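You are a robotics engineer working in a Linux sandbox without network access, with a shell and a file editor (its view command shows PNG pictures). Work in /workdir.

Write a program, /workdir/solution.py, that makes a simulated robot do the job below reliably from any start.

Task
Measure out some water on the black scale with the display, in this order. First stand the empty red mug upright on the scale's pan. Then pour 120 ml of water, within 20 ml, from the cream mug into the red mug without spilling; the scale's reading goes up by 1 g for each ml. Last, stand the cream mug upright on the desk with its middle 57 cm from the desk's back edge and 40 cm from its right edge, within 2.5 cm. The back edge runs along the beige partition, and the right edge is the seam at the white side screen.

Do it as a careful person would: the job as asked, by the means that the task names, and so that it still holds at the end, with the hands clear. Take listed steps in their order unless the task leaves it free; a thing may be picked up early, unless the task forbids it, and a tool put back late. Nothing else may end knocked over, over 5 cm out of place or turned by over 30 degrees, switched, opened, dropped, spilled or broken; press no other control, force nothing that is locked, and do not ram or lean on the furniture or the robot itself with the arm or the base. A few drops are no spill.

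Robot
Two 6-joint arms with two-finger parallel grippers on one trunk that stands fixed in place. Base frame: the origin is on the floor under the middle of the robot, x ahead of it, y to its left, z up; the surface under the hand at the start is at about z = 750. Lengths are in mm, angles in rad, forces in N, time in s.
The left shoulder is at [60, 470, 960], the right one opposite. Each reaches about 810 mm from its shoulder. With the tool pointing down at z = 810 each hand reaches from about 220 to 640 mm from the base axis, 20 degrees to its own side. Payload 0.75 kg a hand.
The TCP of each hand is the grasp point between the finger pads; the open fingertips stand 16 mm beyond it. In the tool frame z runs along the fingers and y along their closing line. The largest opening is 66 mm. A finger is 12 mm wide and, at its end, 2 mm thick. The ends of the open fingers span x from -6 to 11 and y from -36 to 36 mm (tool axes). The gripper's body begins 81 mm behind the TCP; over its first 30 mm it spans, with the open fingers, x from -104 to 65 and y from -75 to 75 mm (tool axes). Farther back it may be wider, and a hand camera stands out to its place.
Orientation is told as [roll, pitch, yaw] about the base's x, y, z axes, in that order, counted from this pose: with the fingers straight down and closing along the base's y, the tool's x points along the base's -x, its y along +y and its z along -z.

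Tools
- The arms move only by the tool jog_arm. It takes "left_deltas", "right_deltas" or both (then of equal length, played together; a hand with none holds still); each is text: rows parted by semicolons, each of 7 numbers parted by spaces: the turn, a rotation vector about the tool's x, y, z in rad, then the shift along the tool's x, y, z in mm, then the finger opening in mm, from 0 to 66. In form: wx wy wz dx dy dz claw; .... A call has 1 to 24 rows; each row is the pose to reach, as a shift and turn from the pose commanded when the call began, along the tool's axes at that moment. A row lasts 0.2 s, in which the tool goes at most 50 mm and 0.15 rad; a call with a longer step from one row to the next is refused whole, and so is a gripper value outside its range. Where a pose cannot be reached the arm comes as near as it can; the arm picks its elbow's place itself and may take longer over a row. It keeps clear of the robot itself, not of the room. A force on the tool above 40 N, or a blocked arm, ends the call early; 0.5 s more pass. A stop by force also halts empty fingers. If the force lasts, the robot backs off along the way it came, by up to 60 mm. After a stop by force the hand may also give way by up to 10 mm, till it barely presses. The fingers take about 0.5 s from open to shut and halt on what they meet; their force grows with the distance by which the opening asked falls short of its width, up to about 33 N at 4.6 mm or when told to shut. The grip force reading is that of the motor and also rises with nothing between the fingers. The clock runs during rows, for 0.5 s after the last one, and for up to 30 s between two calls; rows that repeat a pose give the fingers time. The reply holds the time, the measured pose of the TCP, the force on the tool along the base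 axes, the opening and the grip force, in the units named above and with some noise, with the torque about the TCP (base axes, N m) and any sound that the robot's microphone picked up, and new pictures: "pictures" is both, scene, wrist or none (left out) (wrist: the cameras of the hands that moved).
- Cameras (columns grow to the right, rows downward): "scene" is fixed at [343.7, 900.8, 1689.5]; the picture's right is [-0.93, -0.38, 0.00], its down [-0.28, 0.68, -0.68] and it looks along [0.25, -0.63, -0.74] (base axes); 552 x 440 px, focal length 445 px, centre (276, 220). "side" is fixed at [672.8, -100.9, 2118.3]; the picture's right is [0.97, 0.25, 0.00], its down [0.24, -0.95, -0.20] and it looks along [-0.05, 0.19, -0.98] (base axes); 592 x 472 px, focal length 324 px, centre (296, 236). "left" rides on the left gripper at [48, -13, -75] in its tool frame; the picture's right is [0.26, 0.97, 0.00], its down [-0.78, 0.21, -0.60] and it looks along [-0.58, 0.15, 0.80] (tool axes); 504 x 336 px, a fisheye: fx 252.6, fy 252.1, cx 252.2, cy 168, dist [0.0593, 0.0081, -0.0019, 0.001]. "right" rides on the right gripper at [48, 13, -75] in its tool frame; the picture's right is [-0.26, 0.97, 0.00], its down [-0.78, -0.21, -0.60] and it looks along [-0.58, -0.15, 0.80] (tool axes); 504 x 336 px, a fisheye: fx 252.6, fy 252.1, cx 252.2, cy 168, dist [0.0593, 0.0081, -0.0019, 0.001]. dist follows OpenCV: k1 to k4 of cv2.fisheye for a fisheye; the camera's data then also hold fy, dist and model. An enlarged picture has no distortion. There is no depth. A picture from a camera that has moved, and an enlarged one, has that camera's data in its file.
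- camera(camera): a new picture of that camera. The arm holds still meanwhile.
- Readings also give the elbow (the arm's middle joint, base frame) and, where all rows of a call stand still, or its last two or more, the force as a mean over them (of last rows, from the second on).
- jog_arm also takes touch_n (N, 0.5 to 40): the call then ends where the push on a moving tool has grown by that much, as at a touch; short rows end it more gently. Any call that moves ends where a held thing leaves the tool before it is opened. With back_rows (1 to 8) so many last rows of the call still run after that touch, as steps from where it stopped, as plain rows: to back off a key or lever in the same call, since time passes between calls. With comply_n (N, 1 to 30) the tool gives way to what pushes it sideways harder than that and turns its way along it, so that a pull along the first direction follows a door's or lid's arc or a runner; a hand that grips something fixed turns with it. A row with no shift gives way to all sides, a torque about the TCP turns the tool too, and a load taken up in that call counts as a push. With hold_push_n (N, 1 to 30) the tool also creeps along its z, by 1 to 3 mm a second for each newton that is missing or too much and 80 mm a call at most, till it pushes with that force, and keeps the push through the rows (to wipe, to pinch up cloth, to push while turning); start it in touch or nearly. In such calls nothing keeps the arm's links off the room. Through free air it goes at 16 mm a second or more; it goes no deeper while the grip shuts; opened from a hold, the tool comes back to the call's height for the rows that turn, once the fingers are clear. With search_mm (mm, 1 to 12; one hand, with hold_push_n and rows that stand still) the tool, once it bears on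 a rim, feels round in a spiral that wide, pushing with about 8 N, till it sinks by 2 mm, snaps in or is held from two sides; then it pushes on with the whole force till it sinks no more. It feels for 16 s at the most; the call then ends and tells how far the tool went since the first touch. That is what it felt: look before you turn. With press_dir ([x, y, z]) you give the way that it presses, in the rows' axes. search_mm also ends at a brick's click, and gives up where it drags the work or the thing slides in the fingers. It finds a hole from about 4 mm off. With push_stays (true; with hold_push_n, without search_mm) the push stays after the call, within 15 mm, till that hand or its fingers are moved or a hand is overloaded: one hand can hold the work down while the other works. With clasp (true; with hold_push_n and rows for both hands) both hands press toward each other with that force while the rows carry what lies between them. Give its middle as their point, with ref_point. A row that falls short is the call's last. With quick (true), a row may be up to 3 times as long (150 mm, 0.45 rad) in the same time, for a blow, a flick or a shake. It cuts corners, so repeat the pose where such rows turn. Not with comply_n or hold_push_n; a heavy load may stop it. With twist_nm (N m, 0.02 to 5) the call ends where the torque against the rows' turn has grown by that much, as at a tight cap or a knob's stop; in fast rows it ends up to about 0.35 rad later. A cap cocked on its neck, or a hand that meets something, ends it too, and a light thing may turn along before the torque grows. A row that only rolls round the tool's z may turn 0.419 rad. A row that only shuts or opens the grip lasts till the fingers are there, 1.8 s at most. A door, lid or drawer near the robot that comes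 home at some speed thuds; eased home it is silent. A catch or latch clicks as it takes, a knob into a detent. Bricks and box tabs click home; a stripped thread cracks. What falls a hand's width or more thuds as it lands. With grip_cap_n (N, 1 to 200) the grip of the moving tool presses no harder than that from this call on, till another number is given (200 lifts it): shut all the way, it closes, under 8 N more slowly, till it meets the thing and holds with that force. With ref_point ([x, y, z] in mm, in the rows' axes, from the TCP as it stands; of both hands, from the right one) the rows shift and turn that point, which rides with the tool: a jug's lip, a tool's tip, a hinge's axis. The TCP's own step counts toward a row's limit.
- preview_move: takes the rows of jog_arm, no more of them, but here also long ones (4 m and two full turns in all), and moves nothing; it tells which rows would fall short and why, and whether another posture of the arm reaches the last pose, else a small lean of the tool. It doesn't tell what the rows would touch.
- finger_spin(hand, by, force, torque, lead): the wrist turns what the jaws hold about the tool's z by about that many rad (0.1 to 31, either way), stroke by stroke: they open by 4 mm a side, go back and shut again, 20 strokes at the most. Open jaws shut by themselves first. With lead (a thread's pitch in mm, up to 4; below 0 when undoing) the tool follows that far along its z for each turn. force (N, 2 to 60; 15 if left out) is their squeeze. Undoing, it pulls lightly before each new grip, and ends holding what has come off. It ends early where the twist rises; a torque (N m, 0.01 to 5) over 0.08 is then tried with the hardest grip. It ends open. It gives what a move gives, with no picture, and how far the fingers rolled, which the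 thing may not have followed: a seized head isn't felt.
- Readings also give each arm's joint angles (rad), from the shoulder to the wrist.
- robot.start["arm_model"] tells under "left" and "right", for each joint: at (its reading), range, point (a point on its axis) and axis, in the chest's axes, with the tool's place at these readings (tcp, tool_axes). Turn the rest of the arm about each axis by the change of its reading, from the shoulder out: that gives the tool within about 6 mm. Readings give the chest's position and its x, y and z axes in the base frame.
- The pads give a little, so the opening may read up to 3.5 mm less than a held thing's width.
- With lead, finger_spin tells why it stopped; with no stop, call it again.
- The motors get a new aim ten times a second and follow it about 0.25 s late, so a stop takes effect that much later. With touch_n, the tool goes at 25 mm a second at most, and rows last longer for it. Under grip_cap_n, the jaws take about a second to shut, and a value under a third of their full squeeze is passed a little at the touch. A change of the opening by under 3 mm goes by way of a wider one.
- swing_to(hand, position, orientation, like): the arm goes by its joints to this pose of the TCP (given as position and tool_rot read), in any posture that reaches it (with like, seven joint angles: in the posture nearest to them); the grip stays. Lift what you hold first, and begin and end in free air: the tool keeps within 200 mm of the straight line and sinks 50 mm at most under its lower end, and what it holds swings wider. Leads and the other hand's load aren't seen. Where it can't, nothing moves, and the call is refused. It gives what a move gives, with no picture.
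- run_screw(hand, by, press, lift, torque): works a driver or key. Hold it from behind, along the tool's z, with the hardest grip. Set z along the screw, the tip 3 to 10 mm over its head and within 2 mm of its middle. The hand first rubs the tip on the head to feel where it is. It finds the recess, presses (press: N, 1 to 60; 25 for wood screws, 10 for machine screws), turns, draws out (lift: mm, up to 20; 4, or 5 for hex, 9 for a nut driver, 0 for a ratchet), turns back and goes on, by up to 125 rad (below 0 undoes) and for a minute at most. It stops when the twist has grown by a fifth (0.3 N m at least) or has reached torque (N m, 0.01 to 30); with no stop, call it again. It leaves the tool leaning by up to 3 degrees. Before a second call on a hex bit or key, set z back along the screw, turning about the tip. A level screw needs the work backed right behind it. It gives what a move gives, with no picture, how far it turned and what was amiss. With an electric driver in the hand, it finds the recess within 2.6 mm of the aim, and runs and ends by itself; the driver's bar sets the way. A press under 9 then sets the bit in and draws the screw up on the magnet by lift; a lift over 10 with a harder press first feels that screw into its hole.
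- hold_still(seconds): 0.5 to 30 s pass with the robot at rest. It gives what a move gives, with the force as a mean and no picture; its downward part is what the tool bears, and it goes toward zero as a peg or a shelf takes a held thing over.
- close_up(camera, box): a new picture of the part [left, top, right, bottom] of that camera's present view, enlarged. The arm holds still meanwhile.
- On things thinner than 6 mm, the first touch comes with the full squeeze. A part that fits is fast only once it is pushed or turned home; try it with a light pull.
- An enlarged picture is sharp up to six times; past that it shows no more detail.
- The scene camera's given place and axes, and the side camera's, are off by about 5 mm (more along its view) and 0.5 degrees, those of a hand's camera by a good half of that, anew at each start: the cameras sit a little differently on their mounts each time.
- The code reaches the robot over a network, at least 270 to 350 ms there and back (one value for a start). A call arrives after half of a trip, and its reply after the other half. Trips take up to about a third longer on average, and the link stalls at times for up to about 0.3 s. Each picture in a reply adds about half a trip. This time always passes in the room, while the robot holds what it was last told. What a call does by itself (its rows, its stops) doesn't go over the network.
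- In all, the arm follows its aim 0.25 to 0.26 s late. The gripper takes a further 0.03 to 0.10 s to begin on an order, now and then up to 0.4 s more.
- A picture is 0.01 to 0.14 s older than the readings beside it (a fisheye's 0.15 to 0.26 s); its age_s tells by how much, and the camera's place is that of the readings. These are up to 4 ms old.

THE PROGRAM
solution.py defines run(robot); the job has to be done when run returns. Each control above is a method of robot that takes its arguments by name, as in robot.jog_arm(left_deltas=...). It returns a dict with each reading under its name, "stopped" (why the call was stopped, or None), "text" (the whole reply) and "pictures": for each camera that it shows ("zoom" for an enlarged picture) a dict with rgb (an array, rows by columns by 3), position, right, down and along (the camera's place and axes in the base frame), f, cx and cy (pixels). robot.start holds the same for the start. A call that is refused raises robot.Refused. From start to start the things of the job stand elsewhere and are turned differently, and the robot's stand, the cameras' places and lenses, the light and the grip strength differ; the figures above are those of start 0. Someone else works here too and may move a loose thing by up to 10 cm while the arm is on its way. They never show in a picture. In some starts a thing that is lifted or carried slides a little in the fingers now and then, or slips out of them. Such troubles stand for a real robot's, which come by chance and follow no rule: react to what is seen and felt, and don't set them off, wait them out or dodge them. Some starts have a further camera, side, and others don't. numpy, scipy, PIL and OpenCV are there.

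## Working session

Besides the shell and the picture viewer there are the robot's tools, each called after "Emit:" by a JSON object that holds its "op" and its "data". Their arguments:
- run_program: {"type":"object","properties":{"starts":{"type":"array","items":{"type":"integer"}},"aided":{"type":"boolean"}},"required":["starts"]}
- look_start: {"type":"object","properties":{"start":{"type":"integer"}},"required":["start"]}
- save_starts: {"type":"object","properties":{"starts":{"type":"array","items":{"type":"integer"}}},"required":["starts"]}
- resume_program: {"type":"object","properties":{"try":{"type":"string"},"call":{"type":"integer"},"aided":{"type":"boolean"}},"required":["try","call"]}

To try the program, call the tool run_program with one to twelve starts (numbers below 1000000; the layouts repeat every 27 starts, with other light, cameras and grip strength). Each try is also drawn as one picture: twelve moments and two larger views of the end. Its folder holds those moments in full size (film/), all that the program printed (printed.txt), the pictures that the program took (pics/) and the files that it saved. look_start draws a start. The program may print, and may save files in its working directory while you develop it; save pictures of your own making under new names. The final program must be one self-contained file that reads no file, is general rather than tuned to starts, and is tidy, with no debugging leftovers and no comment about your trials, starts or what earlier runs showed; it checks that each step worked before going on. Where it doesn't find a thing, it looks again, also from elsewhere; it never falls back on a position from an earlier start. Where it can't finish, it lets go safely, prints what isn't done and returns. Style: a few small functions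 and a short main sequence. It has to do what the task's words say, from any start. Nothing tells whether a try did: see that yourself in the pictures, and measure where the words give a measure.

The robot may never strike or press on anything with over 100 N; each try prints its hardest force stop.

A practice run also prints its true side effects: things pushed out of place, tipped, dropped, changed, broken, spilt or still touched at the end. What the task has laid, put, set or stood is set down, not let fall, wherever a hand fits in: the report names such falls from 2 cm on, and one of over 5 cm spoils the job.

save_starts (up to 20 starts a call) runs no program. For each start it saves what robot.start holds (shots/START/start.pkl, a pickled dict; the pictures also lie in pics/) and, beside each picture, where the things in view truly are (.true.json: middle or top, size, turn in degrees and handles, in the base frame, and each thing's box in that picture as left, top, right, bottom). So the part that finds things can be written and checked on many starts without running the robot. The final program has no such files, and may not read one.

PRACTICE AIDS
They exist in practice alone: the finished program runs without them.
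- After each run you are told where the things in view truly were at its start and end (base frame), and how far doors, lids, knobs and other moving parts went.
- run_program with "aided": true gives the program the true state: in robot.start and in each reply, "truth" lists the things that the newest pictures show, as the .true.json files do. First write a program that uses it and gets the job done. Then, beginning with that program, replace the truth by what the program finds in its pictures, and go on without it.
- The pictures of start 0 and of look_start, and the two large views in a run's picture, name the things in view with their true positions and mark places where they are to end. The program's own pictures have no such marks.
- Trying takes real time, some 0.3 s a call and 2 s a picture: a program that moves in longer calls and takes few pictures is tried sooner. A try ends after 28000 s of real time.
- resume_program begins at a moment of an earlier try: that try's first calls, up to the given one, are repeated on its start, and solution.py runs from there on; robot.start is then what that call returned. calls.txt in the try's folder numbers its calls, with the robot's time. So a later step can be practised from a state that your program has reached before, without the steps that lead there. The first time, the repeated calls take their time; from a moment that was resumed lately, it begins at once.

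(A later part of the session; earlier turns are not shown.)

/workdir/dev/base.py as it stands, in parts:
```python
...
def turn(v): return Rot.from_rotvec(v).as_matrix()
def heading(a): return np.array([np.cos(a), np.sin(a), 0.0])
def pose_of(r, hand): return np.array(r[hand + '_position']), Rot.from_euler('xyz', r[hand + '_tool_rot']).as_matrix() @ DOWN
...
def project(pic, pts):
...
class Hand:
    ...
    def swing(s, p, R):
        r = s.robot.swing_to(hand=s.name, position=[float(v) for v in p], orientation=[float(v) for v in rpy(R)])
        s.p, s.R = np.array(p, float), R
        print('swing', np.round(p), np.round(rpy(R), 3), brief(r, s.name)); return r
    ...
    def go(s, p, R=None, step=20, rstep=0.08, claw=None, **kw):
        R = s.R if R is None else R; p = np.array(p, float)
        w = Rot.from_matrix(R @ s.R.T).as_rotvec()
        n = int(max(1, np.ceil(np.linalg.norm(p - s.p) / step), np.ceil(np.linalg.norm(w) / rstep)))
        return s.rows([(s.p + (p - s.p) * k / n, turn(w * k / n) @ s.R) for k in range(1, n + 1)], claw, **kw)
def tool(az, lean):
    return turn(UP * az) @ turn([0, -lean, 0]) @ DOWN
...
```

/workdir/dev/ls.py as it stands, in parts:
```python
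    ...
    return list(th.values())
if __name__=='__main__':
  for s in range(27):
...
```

```bash
cd /workdir/runs/004_start4; ls . pics film; grep -E "^(jog|swing|\{)" printed.txt | cut -c1-330; cat calls.txt | cut -c1-150
```

```text
.:
calls.txt
film
film.png
pics
printed.txt
solution.py

film:
00_0s.png
01_7s.png
02_7s.png
03_8s.png
04_13s.png
05_13s.png
06_18s.png
07_18s.png
08_24s.png
09_26s.png
10_26s.png
11_26s.png

pics:
000_left.json
000_left.png
000_right.json
000_right.png
000_scene.json
000_scene.png
000_side.json
000_side.png
001_zoom.json
001_zoom.png
002_zoom.json
002_zoom.png
003_zoom.json
003_zoom.png
004_zoom.json
004_zoom.png
005_zoom.json
005_zoom.png
006_zoom.json
006_zoom.png
007_zoom.json
007_zoom.png
008_zoom.json
008_zoom.png
011_left.json
011_left.png
011_scene.json
011_scene.png
012_zoom.json
012_zoom.png
013_zoom.json
013_zoom.png
014_left.json
014_left.png
015_left.json
015_left.png
017_left.json
017_left.png
018_zoom.json
018_zoom.png
019_left.json
019_left.png
019_scene.json
019_scene.png
020_zoom.json
020_zoom.png
022_left.json
022_left.png
022_scene.json
022_scene.png
023_left.json
023_left.png
023_scene.json
023_scene.png
{'position': array([ 878.9, -254.9, 1905.8]), 'right': array([0.5555, 0.8315, 0.    ]), 'down': array([ 0.7505, -0.5014, -0.4306]), 'along': array([-0.358 ,  0.2392, -0.9025]), 'f': 5437.0, 'cx': -657.1, 'cy': 773.8, 'age_s': 0.126, 'rgb': (440, 552, 3)}
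{'position': array([ 878.9, -254.9, 1905.8]), 'right': array([0.5555, 0.8315, 0.    ]), 'down': array([ 0.7505, -0.5014, -0.4306]), 'along': array([-0.358 ,  0.2392, -0.9025]), 'f': 1922.9, 'cx': -150.6, 'cy': 305.9, 'age_s': 0.111, 'rgb': (440, 552, 3)}
{'position': array([ 878.9, -254.9, 1905.8]), 'right': array([0.5555, 0.8315, 0.    ]), 'down': array([ 0.7505, -0.5014, -0.4306]), 'along': array([-0.358 ,  0.2392, -0.9025]), 'f': 3091.6, 'cx': 263.1, 'cy': 120.8, 'age_s': 0.11, 'rgb': (440, 552, 3)}
{'position': array([ 878.9, -254.9, 1905.8]), 'right': array([0.5555, 0.8315, 0.    ]), 'down': array([ 0.7505, -0.5014, -0.4306]), 'along': array([-0.358 ,  0.2392, -0.9025]), 'f': 3354.8, 'cx': 224.5, 'cy': 543.0, 'age_s': 0.138, 'rgb': (440, 552, 3)}
{'position': array([ 763.7,  398.1, 2120. ]), 'right': array([-0.3244,  0.9459,  0.    ]), 'down': array([ 0.8958,  0.3072, -0.3213]), 'along': array([-0.3039, -0.1042, -0.947 ]), 'f': 5960.4, 'cx': 154.4, 'cy': -247.8, 'age_s': 0.114, 'rgb': (472, 592, 3)}
{'position': array([ 763.7,  398.1, 2120. ]), 'right': array([-0.3244,  0.9459,  0.    ]), 'down': array([ 0.8958,  0.3072, -0.3213]), 'along': array([-0.3039, -0.1042, -0.947 ]), 'f': 2147.9, 'cx': 298.1, 'cy': -89.3, 'age_s': 0.11, 'rgb': (472, 592, 3)}
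{'position': array([ 763.7,  398.1, 2120. ]), 'right': array([-0.3244,  0.9459,  0.    ]), 'down': array([ 0.8958,  0.3072, -0.3213]), 'along': array([-0.3039, -0.1042, -0.947 ]), 'f': 3908.5, 'cx': 1050.4, 'cy': 85.1, 'age_s': 0.125, 'rgb': (472, 592, 3)}
{'position': array([ 763.7,  398.1, 2120. ]), 'right': array([-0.3244,  0.9459,  0.    ]), 'down': array([ 0.8958,  0.3072, -0.3213]), 'along': array([-0.3039, -0.1042, -0.947 ]), 'f': 3908.5, 'cx': 617.1, 'cy': 340.5, 'age_s': 0.111, 'rgb': (472, 592, 3)}
swing [470.  85. 920.] [-0.    -0.524 -0.82 ] t7.1 p[468.9, 87.7, 915.7] r[0.0, -0.508, -0.817] F[-1.4, 2.1, 4.4] T[0.19, 0.26, 0.0] o66.0 g0.1 q[0.738, 0.454, 0.0, 1.503, 0.059, 0.681, -0.115] None
jog [473.  82. 912.] [-0.    -0.524 -0.82 ] t8.2 p[469.6, 86.7, 902.6] r[0.0, -0.496, -0.817] F[-12.5, 12.2, 0.5] T[0.2, 0.32, 0.02] o66.0 g0.0 q[0.74, 0.48, 0.0, 1.501, 0.059, 0.667, -0.115] None
jog [488.  65. 873.] [-0.    -0.524 -0.82 ] t11.2 p[484.2, 71.2, 863.3] r[-0.004, -0.497, -0.811] F[-13.3, 11.8, 1.9] T[0.32, 0.25, -0.05] o40.0 g0.1 q[0.742, 0.602, 0.0, 1.433, 0.065, 0.613, -0.115] None
jog [507.  45. 825.] [-0.    -0.524 -0.82 ] t13.5 p[512.8, 44.1, 851.6] r[-0.005, -0.569, -0.803] F[-15.5, 16.9, 21.3] T[-0.1, 0.64, -0.2] o40.1 g0.0 q[0.742, 0.719, 0.0, 1.288, 0.072, 0.569, -0.112] None
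jog [507.  45. 825.] [-0.    -0.524 -0.82 ] t15.0 p[517.5, 47.5, 849.3] r[0.007, -0.569, -0.812] F[-7.9, 12.8, 18.9] T[0.0, 0.34, 0.11] o0.0 g22.2 q[0.735, 0.726, 0.0, 1.283, 0.065, 0.565, -0.12] None
jog [507.  45. 885.] [-0.    -0.524 -0.82 ] t17.8 p[501.2, 51.3, 851.1] r[-0.002, -0.465, -0.824] F[-2.7, 3.5, -7.7] T[-0.3, -0.21, 0.03] o0.0 g22.8 q[0.747, 0.721, 0.0, 1.25, 0.056, 0.71, -0.11] None
jog [507.  45. 885.] [-0.    -0.524 -0.82 ] t23.8 p[502.2, 49.9, 854.7] r[-0.002, -0.471, -0.824] F[1.5, -1.5, -6.9] T[-0.19, -0.18, 0.03] o0.0 g22.4 q[0.749, 0.717, 0.0, 1.243, 0.056, 0.712, -0.11] None
jog [507.  45. 815.] [-0.    -0.524 -0.82 ] t25.5 p[503.4, 48.5, 856.2] r[-0.004, -0.482, -0.822] F[6.6, -6.7, 2.1] T[0.26, 0.15, -0.01] o0.0 g22.6 q[0.749, 0.717, 0.0, 1.243, 0.058, 0.702, -0.11] stopped in row 2 (left hand): the force on the tool changed by as much as was asked; the commanded pose now lies on the row's line, a
1 0.2 s close_up
2 0.8 s close_up
3 1.4 s close_up
4 2.0 s close_up
5 2.6 s close_up
6 3.2 s close_up
7 3.8 s close_up
8 4.5 s close_up
9 7.1 s swing_to
10 8.2 s jog_arm
11 9.0 s close_up
12 9.5 s close_up
13 11.2 s jog_arm
14 13.5 s jog_arm
15 15.0 s jog_arm
16 15.6 s close_up
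17 17.8 s jog_arm
18 18.6 s close_up
19 22.7 s hold_still
20 23.8 s jog_arm
21 25.5 s jog_arm
```

View /workdir/runs/004_start4/film.png

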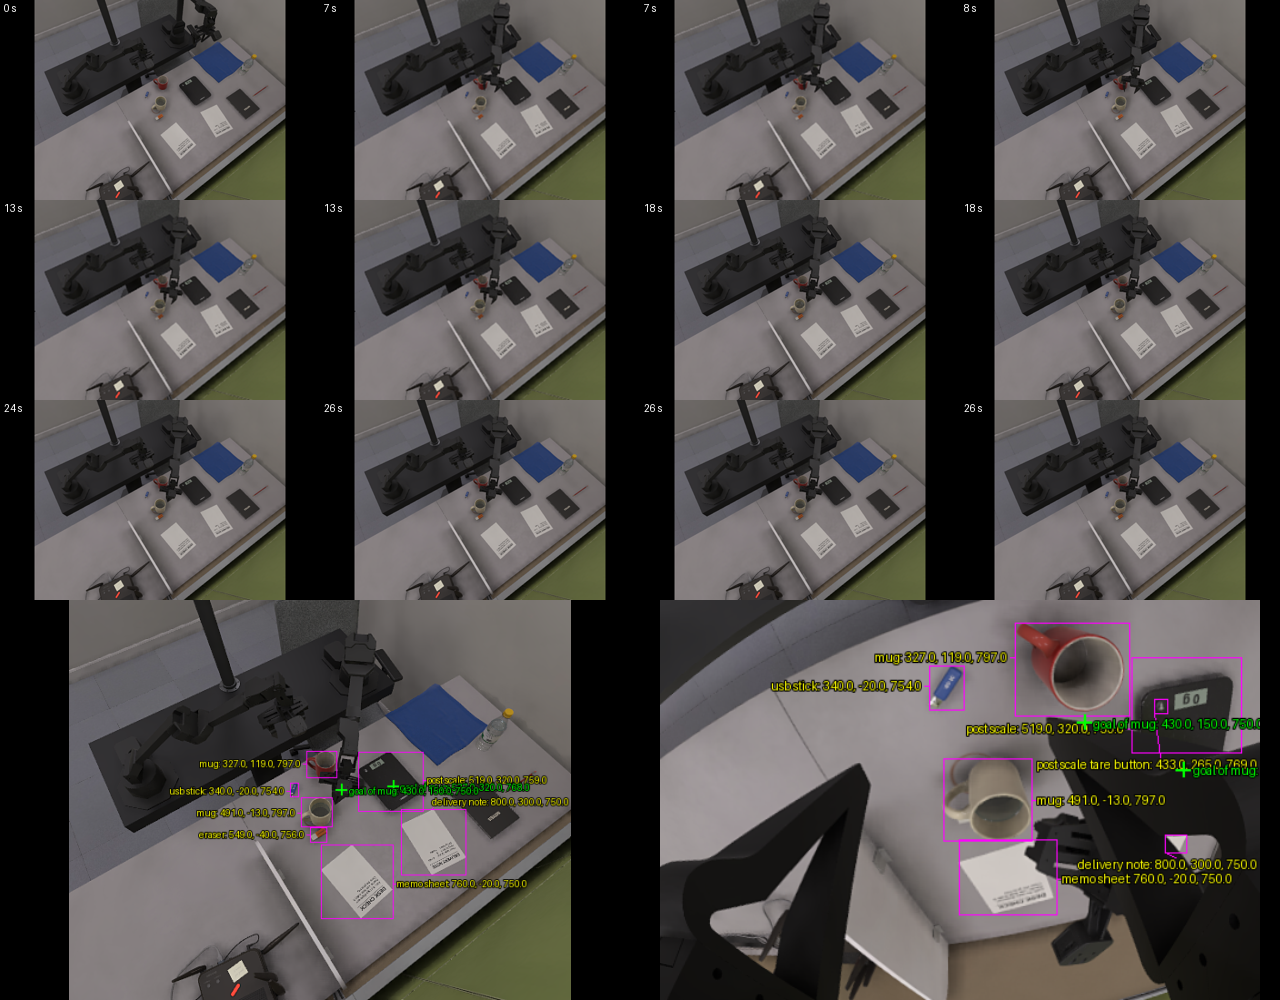

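```bash
cd /workdir; cat > dev/mont.py <<'E'
import sys,cv2,numpy as np,glob,os
def mont(files,out,cols=3,w=560,h=440,gain=1.0):
    ims=[]
    for f in files:
        im=cv2.imread(f) if isinstance(f,str) else f
        s=min(w/im.shape[1],h/im.shape[0]); im=cv2.resize(im,None,fx=s,fy=s,interpolation=cv2.INTER_AREA if s<1 else cv2.INTER_CUBIC)
        if gain!=1: im=(255*(im/255.)**(1/gain)).astype(np.uint8)
        c=np.zeros((h,w,3),np.uint8); c[:im.shape[0],:im.shape[1]]=im[:h,:w]
        if isinstance(f,str): cv2.putText(c,os.path.basename(f)[:-4],(4,16),0,0.5,(0,255,255),1)
        ims.append(c)
    while len(ims)%cols: ims.append(np.zeros((h,w,3),np.uint8))
    cv2.imwrite(out,np.vstack([np.hstack(ims[i:i+cols]) for i in range(0,len(ims),cols)]))
if __name__=='__main__':
    d=sys.argv[1]; cols=int(sys.argv[2]); w=int(sys.argv[3])
    fs=[]
    for a in sys.argv[4:]: fs+=sorted(glob.glob(f'{d}/pics/{a}*.png'))
    mont(fs,'/workdir/tmp/m.png',cols,w,int(w*0.78),1.3)
E
python3 dev/mont.py runs/004_start4 4 450 001 002 003 004 005 007 012 013 011_l 014 015 018
```

```text
(no output)
```

View /workdir/tmp/m.png

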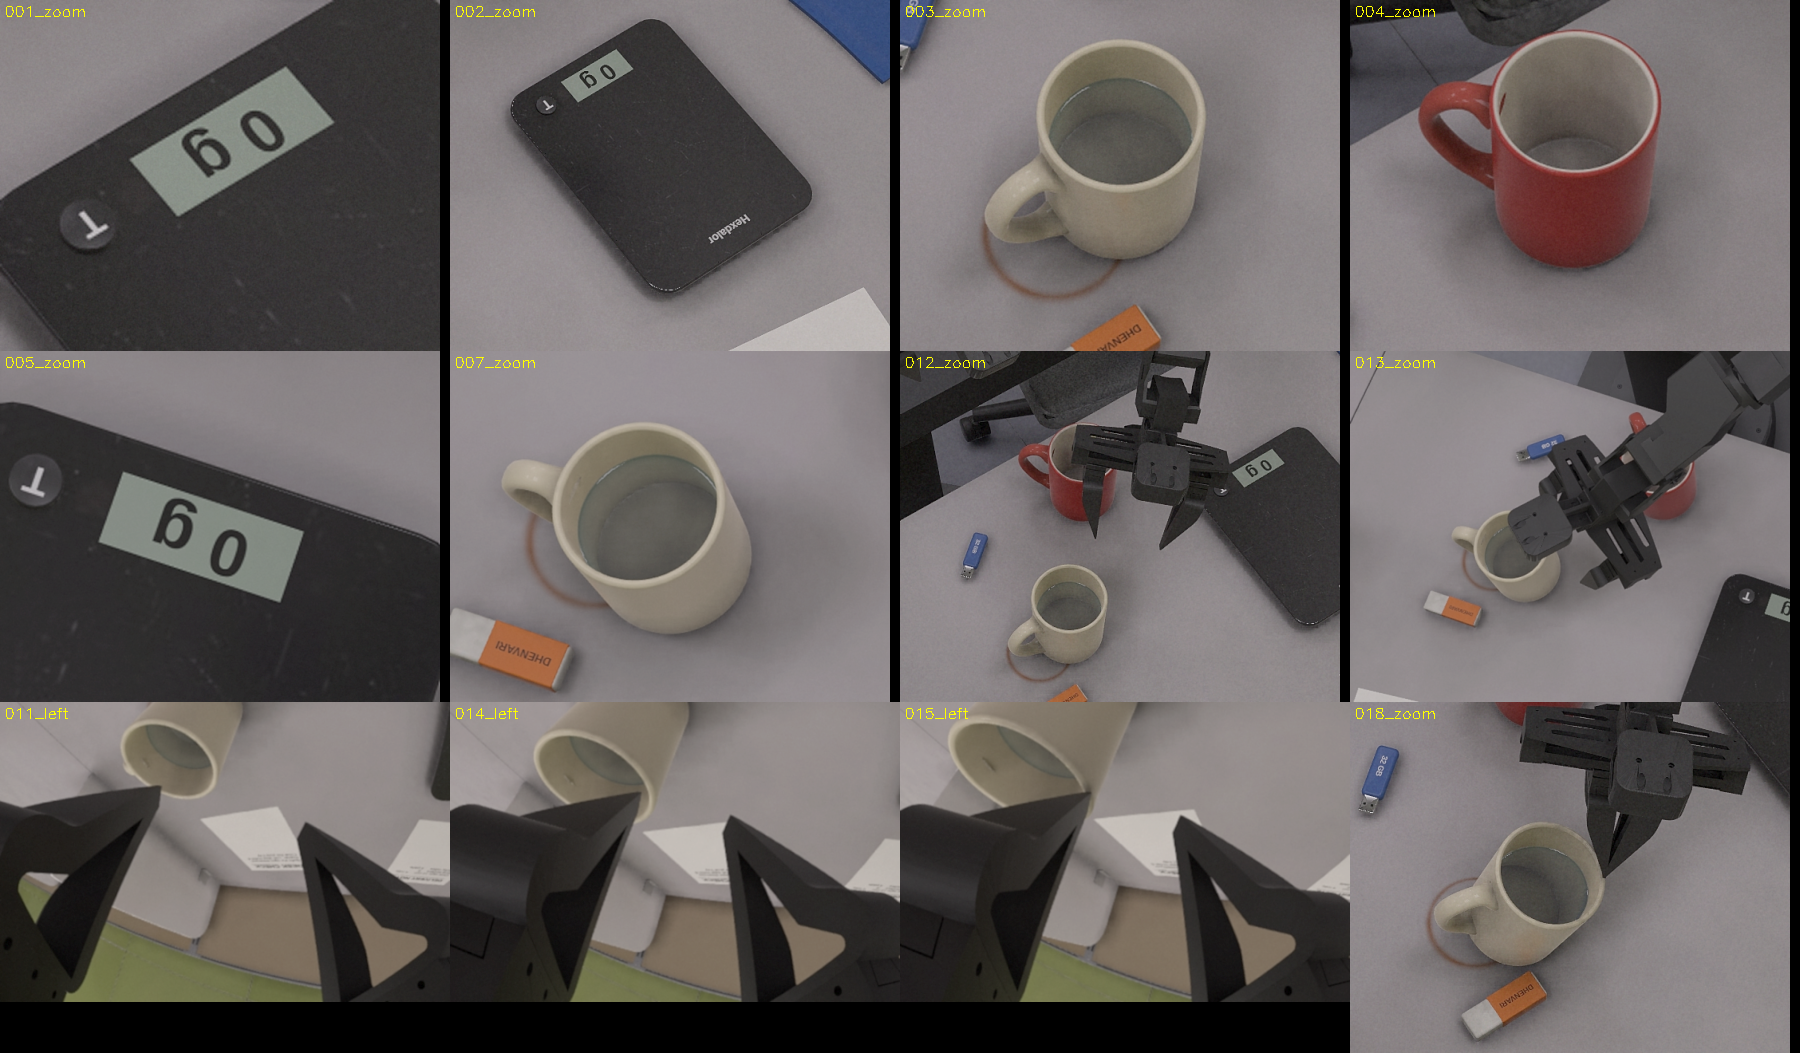

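```bash
cd /workdir; cat > dev/util.py <<'E'
import json,cv2,numpy as np,pickle,glob
def load(path):
    d=json.load(open(path[:-4]+'.json'))
    p={k:(np.array(v) if isinstance(v,list) else v) for k,v in d.items()}
    p['rgb']=cv2.imread(path)[:,:,::-1].copy(); return p
def draw(im,uv,col=(0,255,0)):
    for u in np.reshape(uv,(-1,2)):
        if np.all(np.abs(u)<1e4): cv2.circle(im,(int(round(u[0])),int(round(u[1]))),1,col,-1)
E
python3 - <<'E'
import sys; sys.path.insert(0,'dev')
from base import *; from util import *; from mont import mont
a=np.linspace(0,2*np.pi,48)
ring=lambda c,r:np.array(c)+r*np.stack([np.cos(a),np.sin(a),0*a],1)
ims=[]
for n,c,yaw in [('003_zoom',(480,1),-90),('004_zoom',(327,119),-136),('007_zoom',(480,1),-90),('008_zoom',(327,119),-136),('011_left',(480,1),-90),('014_left',(480,1),-90)]:
    p=load(f'runs/004_start4/pics/{n}.png'); im=p['rgb'][:,:,::-1].copy()
    for off,col in ((0,(0,255,0)),(19,(255,0,0))):
        cc=np.array([*c,845])-off*heading(np.radians(yaw))
        draw(im,project(p,ring(cc,39)),col)
        draw(im,project(p,ring(cc-[0,0,95],39))[::2],col)
    ims.append(im)
mont(ims,'tmp/m.png',3,500,400)
E
grep -v "^\[{" runs/004_start4/printed.txt | sed -n 25,75p | cut -c1-300 | grep -v "^right\|^chest"
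```

```text
jog [473.  82. 912.] [-0.    -0.524 -0.82 ] t8.2 p[469.6, 86.7, 902.6] r[0.0, -0.496, -0.817] F[-12.5, 12.2, 0.5] T[0.2, 0.32, 0.02] o66.0 g0.0 q[0.74, 0.48, 0.0, 1.501, 0.059, 0.667, -0.115] None
t: 8.2
left_position: [469.6, 86.7, 902.6]
left_tool_rot: [0.0, -0.496, -0.817]
left_ft_force: [-12.5, 12.2, 0.5]
left_wrist_torque: [0.2, 0.32, 0.02]
left_opening: 66.0
left_grip_force: 0.0
left_joint angles: [0.74, 0.48, 0.0, 1.501, 0.059, 0.667, -0.115]
left_elbow: [201.0, 341.3, 1198.0]
left joints allow a turn about the tool's z of: [2.967, -3.142]
jog [488.  65. 873.] [-0.    -0.524 -0.82 ] t11.2 p[484.2, 71.2, 863.3] r[-0.004, -0.497, -0.811] F[-13.3, 11.8, 1.9] T[0.32, 0.25, -0.05] o40.0 g0.1 q[0.742, 0.602, 0.0, 1.433, 0.065, 0.613, -0.115] None
jog [507.  45. 825.] [-0.    -0.524 -0.82 ] t13.5 p[512.8, 44.1, 851.6] r[-0.005, -0.569, -0.803] F[-15.5, 16.9, 21.3] T[-0.1, 0.64, -0.2] o40.1 g0.0 q[0.742, 0.719, 0.0, 1.288, 0.072, 0.569, -0.112] None
jog [507.  45. 825.] [-0.    -0.524 -0.82 ] t15.0 p[517.5, 47.5, 849.3] r[0.007, -0.569, -0.812] F[-7.9, 12.8, 18.9] T[0.0, 0.34, 0.11] o0.0 g22.2 q[0.735, 0.726, 0.0, 1.283, 0.065, 0.565, -0.12] None
jog [507.  45. 885.] [-0.    -0.524 -0.82 ] t17.8 p[501.2, 51.3, 851.1] r[-0.002, -0.465, -0.824] F[-2.7, 3.5, -7.7] T[-0.3, -0.21, 0.03] o0.0 g22.8 q[0.747, 0.721, 0.0, 1.25, 0.056, 0.71, -0.11] None
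t: 22.7
left_position: [502.0, 50.1, 854.2]
left_tool_rot: [-0.002, -0.47, -0.824]
left_ft_force: [0.5, 0.0, -6.5]
left_mean force: [-0.31, 0.86, -6.95]
left_wrist_torque: [-0.27, -0.14, 0.01]
left_opening: 0.0
left_grip_force: 22.4
left_joint angles: [0.749, 0.717, 0.0, 1.244, 0.056, 0.712, -0.11]
left_elbow: [238.0, 305.0, 1146.9]
```

View /workdir/tmp/m.png

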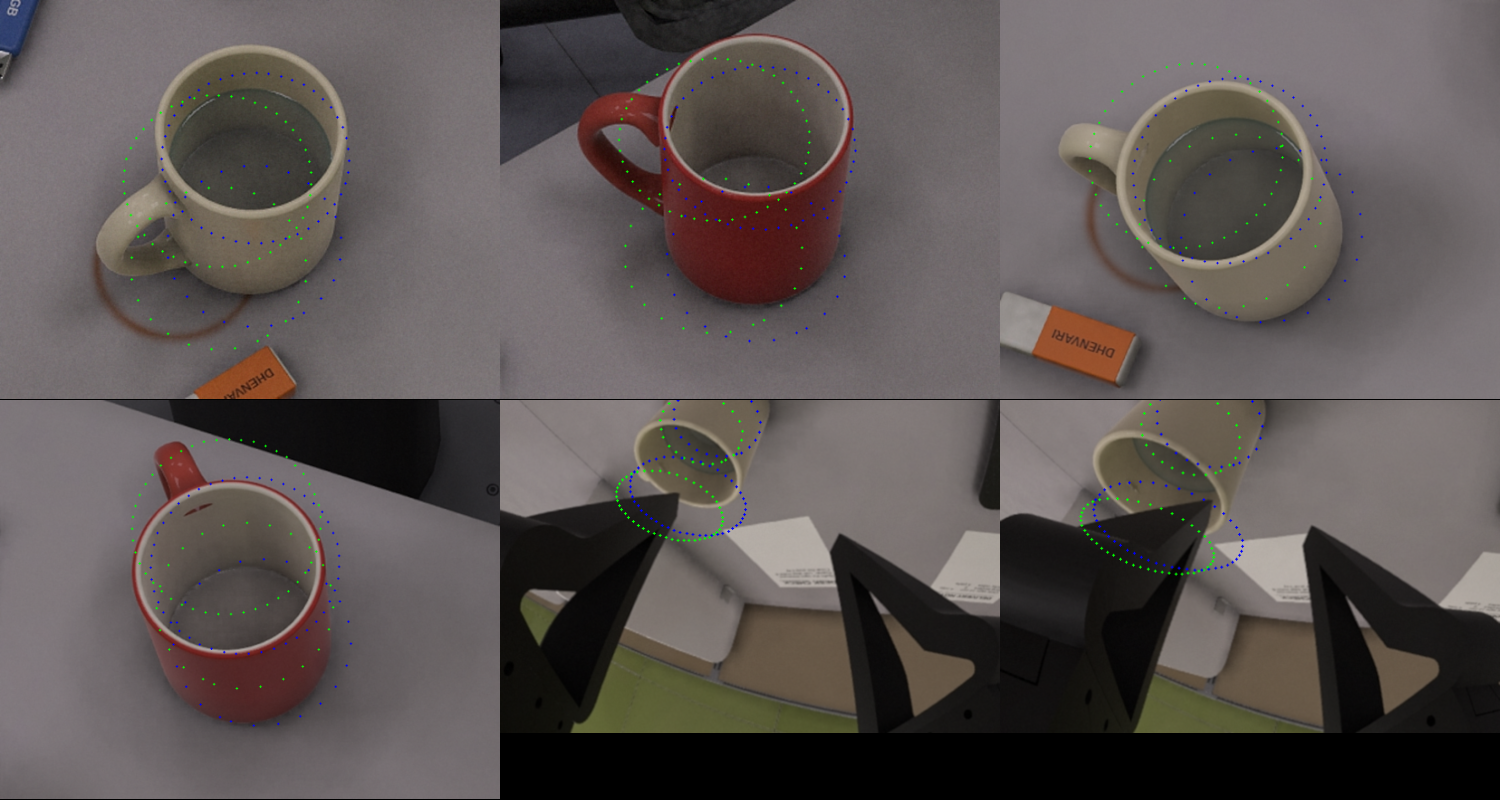

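```bash
cd /workdir; cat >> dev/base.py <<'E'
SIDE = {'left': -1, 'right': 1}
UPPER, KINK, FORE, WRIST = 305.9, 0.1965, 300.0, 199.8
def shoulder(hand): return np.array([60.0, -470.0 * SIDE[hand], 960.0])
def Rz(a): return turn([0, 0, a])
def Ry(a): return turn([0, a, 0])
def fk(hand, q):
    s = SIDE[hand]; A = Rz(s * q[0]); B = A @ Ry(q[1] + q[2])
    R = B @ Rz(s * q[3]) @ Ry(q[4]) @ Rz(s * q[5])
    return shoulder(hand) + UPPER * (A @ Ry(q[1] + KINK))[:, 2] + FORE * B[:, 2] + WRIST * R[:, 2], R
def ik(hand, p, R):
    s = SIDE[hand]; w = p - WRIST * R[:, 2] - shoulder(hand); d = np.linalg.norm(w)
    if d > UPPER + FORE - 0.5: return None
    a = np.arctan2(w[1], w[0])
    bend = np.arccos((d * d - UPPER ** 2 - FORE ** 2) / (2 * UPPER * FORE))
    q1 = np.arctan2(np.hypot(w[0], w[1]), w[2]) - np.arctan2(FORE * np.sin(bend), UPPER + FORE * np.cos(bend)) - KINK
    q2 = bend + KINK
    M = (Rz(a) @ Ry(q1 + q2)).T @ R
    return np.array([s * a, q1, q2, s * np.arctan2(M[1, 2], M[0, 2]), np.arccos(M[2, 2]), s * np.arctan2(M[2, 1], -M[2, 0])])
def joints(r, hand): return np.delete(r[hand + '_joint angles'], 2)
E
python3 - <<'E'
import sys; sys.path.insert(0,'dev')
from base import *
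np.set_printoptions(precision=3,suppress=True)
for s in range(0,12,2):
    st=pickle.load(open(f'shots/{s}/start.pkl','rb'))
    for h in SIDE:
        p,R=pose_of(st,h); q=joints(st,h); p2,R2=fk(h,q)
        print(s,h,p2-p,Rot.from_matrix(R2@R.T).as_rotvec(),ik(h,p,R)-q)
E
cat > dev/e2.py <<'E'
LOG = []
def note(H, r, tag):
    q = ik(H.name, H.p, H.R); p, R = pose_of(r, H.name)
    print('#', tag, 'dp', np.round(p - H.p, 1), 'dq', np.round(1000 * (joints(r, H.name) - q)).astype(int), 'q', np.round(q, 2), 'F', r[H.name + '_ft_force'])
    LOG.append((tag, H.name, H.p, H.R, {k: v for k, v in r.items() if k != 'pictures'}))
def run(robot):
    L = Hand(robot, 'left'); Rr = Hand(robot, 'right')
    r = Rr.swing([330, -330, 1150], tool(0.5, 0)); note(Rr, r, 'rswing')
    for base, az, lean in (([450, 100, 950], -0.75, 0.5), ([380, 300, 950], -0.3, 0.0)):
        R = tool(az, lean); base = np.array(base, float)
        r = L.swing(base, R); note(L, r, 'swing')
        r = L.go(base, pictures='wrist'); note(L, r, 'same')
        r = robot.hold_still(seconds=2); note(L, r, 'hold')
        for dz in (5, 10, 20, 30, 40, 60, 50, 40, 30, 20, 0):
            r = L.go(base + [0, 0, dz], pictures='wrist' if dz in (60, 0) else 'none'); note(L, r, f'z{dz}')
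        e = heading(az)
        for d in (5, 10, 20, 30, 20, 10, 0, -10):
            r = L.go(base + d * e); note(L, r, f'r{d}')
        e = heading(az + np.pi / 2)
        for d in (5, 10, 20, 30, 20, 10, 0, -10):
            r = L.go(base + d * e); note(L, r, f't{d}')
        r = L.go(base + [0, 0, 80], step=40); note(L, r, 'fast up')
        r = robot.hold_still(seconds=1); note(L, r, 'hold1')
        r = robot.hold_still(seconds=5); note(L, r, 'hold5')
        for a in (10, 20, 40, 41, 42, 43, 44, 45, 43, 41, 39, 30):
            r = L.go(base + [0, 0, 80], turn(-heading(az) * np.radians(a)) @ R, pictures='wrist' if a in (20, 45) else 'none'); note(L, r, f'tilt{a}')
        L.go(base + [0, 0, 80], R)
    for p, az, lean in (([400, 200, 1200], 0, -0.3), ([400, 100, 1200], -0.5, -0.3), ([500, 200, 1150], 0, 0)):
        r = L.swing(p, tool(az, lean)); r = L.go(L.p, pictures='wrist'); note(L, r, 'high')
    pickle.dump(LOG, open('log.pkl', 'wb'))
E
cat dev/base.py dev/e2.py > solution.py
```

```text
0 left [ 0.14  -0.45  -0.331] [-0.  0.  0.] [-0.    -0.002  0.001 -0.     0.    -0.   ]
0 right [ 0.072  0.35  -0.05 ] [0.002 0.    0.002] [ 0.    -0.    -0.    -0.001  0.002  0.002]
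2 left [0.334 0.051 0.303] [-0.     0.001 -0.   ] [ 0.001 -0.001  0.002 -0.001 -0.001  0.001]
2 right [ 0.183  0.505 -0.016] [0.001 0.001 0.   ] [ 0.    -0.002  0.002 -0.002 -0.001  0.   ]
4 left [-0.058 -0.099  0.116] [-0.001  0.001 -0.   ] [ 0.    -0.     0.001 -0.001 -0.001  0.001]Traceback (most recent call last):
  File "<stdin>", line 8, in <module>
TypeError: unsupported operand type(s) for -: 'NoneType' and 'float'
```

Emit:
{"op": "run_program", "data": {"starts": [4]}}

```text
start 4: the program crashed; ended at 131 s after 94 calls; force stops 0; side effects: none; picture: runs/005_start4/film.png
truly, at the start (base frame, mm): mug middle [327.0, 119.0, 797.0], turned -136.0 degrees; post scale pan top [537.0, 320.0, 768.0], turned -90.0 degrees; mug middle [480.0, 1.0, 797.0], turned -90.0 degrees; spare desk top [610.0, 360.0, 750.0], turned -90.0 degrees; usb stick middle [340.0, -20.0, 754.0], turned -50.0 degrees; post scale tare button middle [433.0, 265.0, 769.0], slid to -0.0 (shut 0.0, open 2.0); post scale middle [519.0, 320.0, 759.0], turned -90.0 degrees; eraser middle [549.0, -40.0, 756.0], turned -90.0 degrees
truly, at the end (base frame, mm): mug middle [327.0, 119.0, 797.0], turned -136.0 degrees; post scale pan top [537.0, 320.0, 768.0], turned -90.0 degrees; mug middle [480.0, 1.0, 797.0], turned -90.0 degrees; spare desk top [610.0, 360.0, 750.0], turned -90.0 degrees; post scale tare button middle [433.0, 265.0, 769.0], slid to -0.0 (shut 0.0, open 2.0); post scale middle [519.0, 320.0, 759.0], turned -90.0 degrees; usb stick middle [340.0, -20.0, 754.0], turned -50.0 degrees
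truly, parts that move: post scale tare button slides from 0 (shut) to 2 (open) mm: -0 at the start, -0 to -0 on the way, -0 at the end
 r[-0.771, 0.002, -0.302] F[2.4, -1.1, 4.2] T[0.19, -0.25, 0.24] o66.0 g0.1 q[0.101, 0.056, 0.0, 1.799, 0.754, 1.503, -0.34] None
# tilt45 dp [ 0.5  0.1 -1.7] dq [  4   2  -6 -13  -4   5] q [ 0.1   0.05  1.8   0.77  1.51 -0.35] F [2.4, -1.1, 4.2]
jog [ 380.  300. 1030.] [-0.75  0.   -0.3 ] t124.6 p[378.6, 301.0, 1025.0] r[-0.752, 0.021, -0.302] F[-7.7, 1.4, -2.0] T[-0.11, 0.21, -0.17] o66.0 g0.0 q[0.108, 0.058, 0.0, 1.801, 0.733, 1.504, -0.323] None
# tilt43 dp [-1.4  1.  -5. ] dq [-2 12  4 -3  6  0] q [ 0.11  0.05  1.8   0.74  1.5  -0.32] F [-7.7, 1.4, -2.0]
jog [ 380.  300. 1030.] [-0.716  0.    -0.3  ] t125.7 p[377.4, 301.1, 1021.4] r[-0.724, 0.033, -0.304] F[-7.9, 2.5, -5.5] T[-0.16, 0.27, -0.25] o66.0 g0.1 q[0.12, 0.058, 0.0, 1.801, 0.705, 1.497, -0.305] None
# tilt41 dp [-2.6  1.1 -8.6] dq [-4 19 11  0  8 -4] q [ 0.12  0.04  1.79  0.71  1.49 -0.3 ] F [-7.9, 2.5, -5.5]
jog [ 380.  300. 1030.] [-0.681  0.    -0.3  ] t126.8 p[378.2, 301.6, 1019.3] r[-0.69, 0.039, -0.306] F[-3.0, 0.4, -5.8] T[-0.12, 0.26, -0.23] o66.0 g0.0 q[0.134, 0.058, 0.0, 1.792, 0.674, 1.491, -0.284] None
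# tilt39 dp [ -1.8   1.6 -10.7] dq [-5 25 10  1 10 -6] q [ 0.14  0.03  1.78  0.67  1.48 -0.28] F [-3.0, 0.4, -5.8]
jog [ 380.  300. 1030.] [-0.524  0.    -0.3  ] t128.1 p[378.7, 301.3, 1015.0] r[-0.531, 0.051, -0.297] F[-0.9, 0.3, -8.1] T[-0.06, 0.3, -0.2] o66.0 g0.1 q[0.206, 0.044, 0.0, 1.763, 0.527, 1.457, -0.173] None
# tilt30 dp [ -1.3   1.3 -15. ] dq [-4 34 13  2  5 -1] q [ 0.21  0.01  1.75  0.53  1.45 -0.17] F [-0.9, 0.3, -8.1]
jog [ 380.  300. 1030.] [-0.   0.  -0.3] t130.5 p[379.3, 301.3, 1019.3] r[0.0, 0.026, -0.302] F[-4.5, 3.3, -6.9] T[-0.11, -0.08, 0.0] o66.0 g0.1 q[0.483, 0.031, 0.0, 1.67, 0.005, 1.466, 0.182] None
Traceback (most recent call last):
  File "solution.py", line 104, in run
    r = L.swing(p, tool(az, lean)); r = L.go(L.p, pictures='wrist'); note(L, r, 'high')
  File "solution.py", line 31, in swing
    r = s.robot.swing_to(hand=s.name, position=[float(v) for v in p], orientation=[float(v) for v in rpy(R)])
Refused: it found no way there; nothing moved
```

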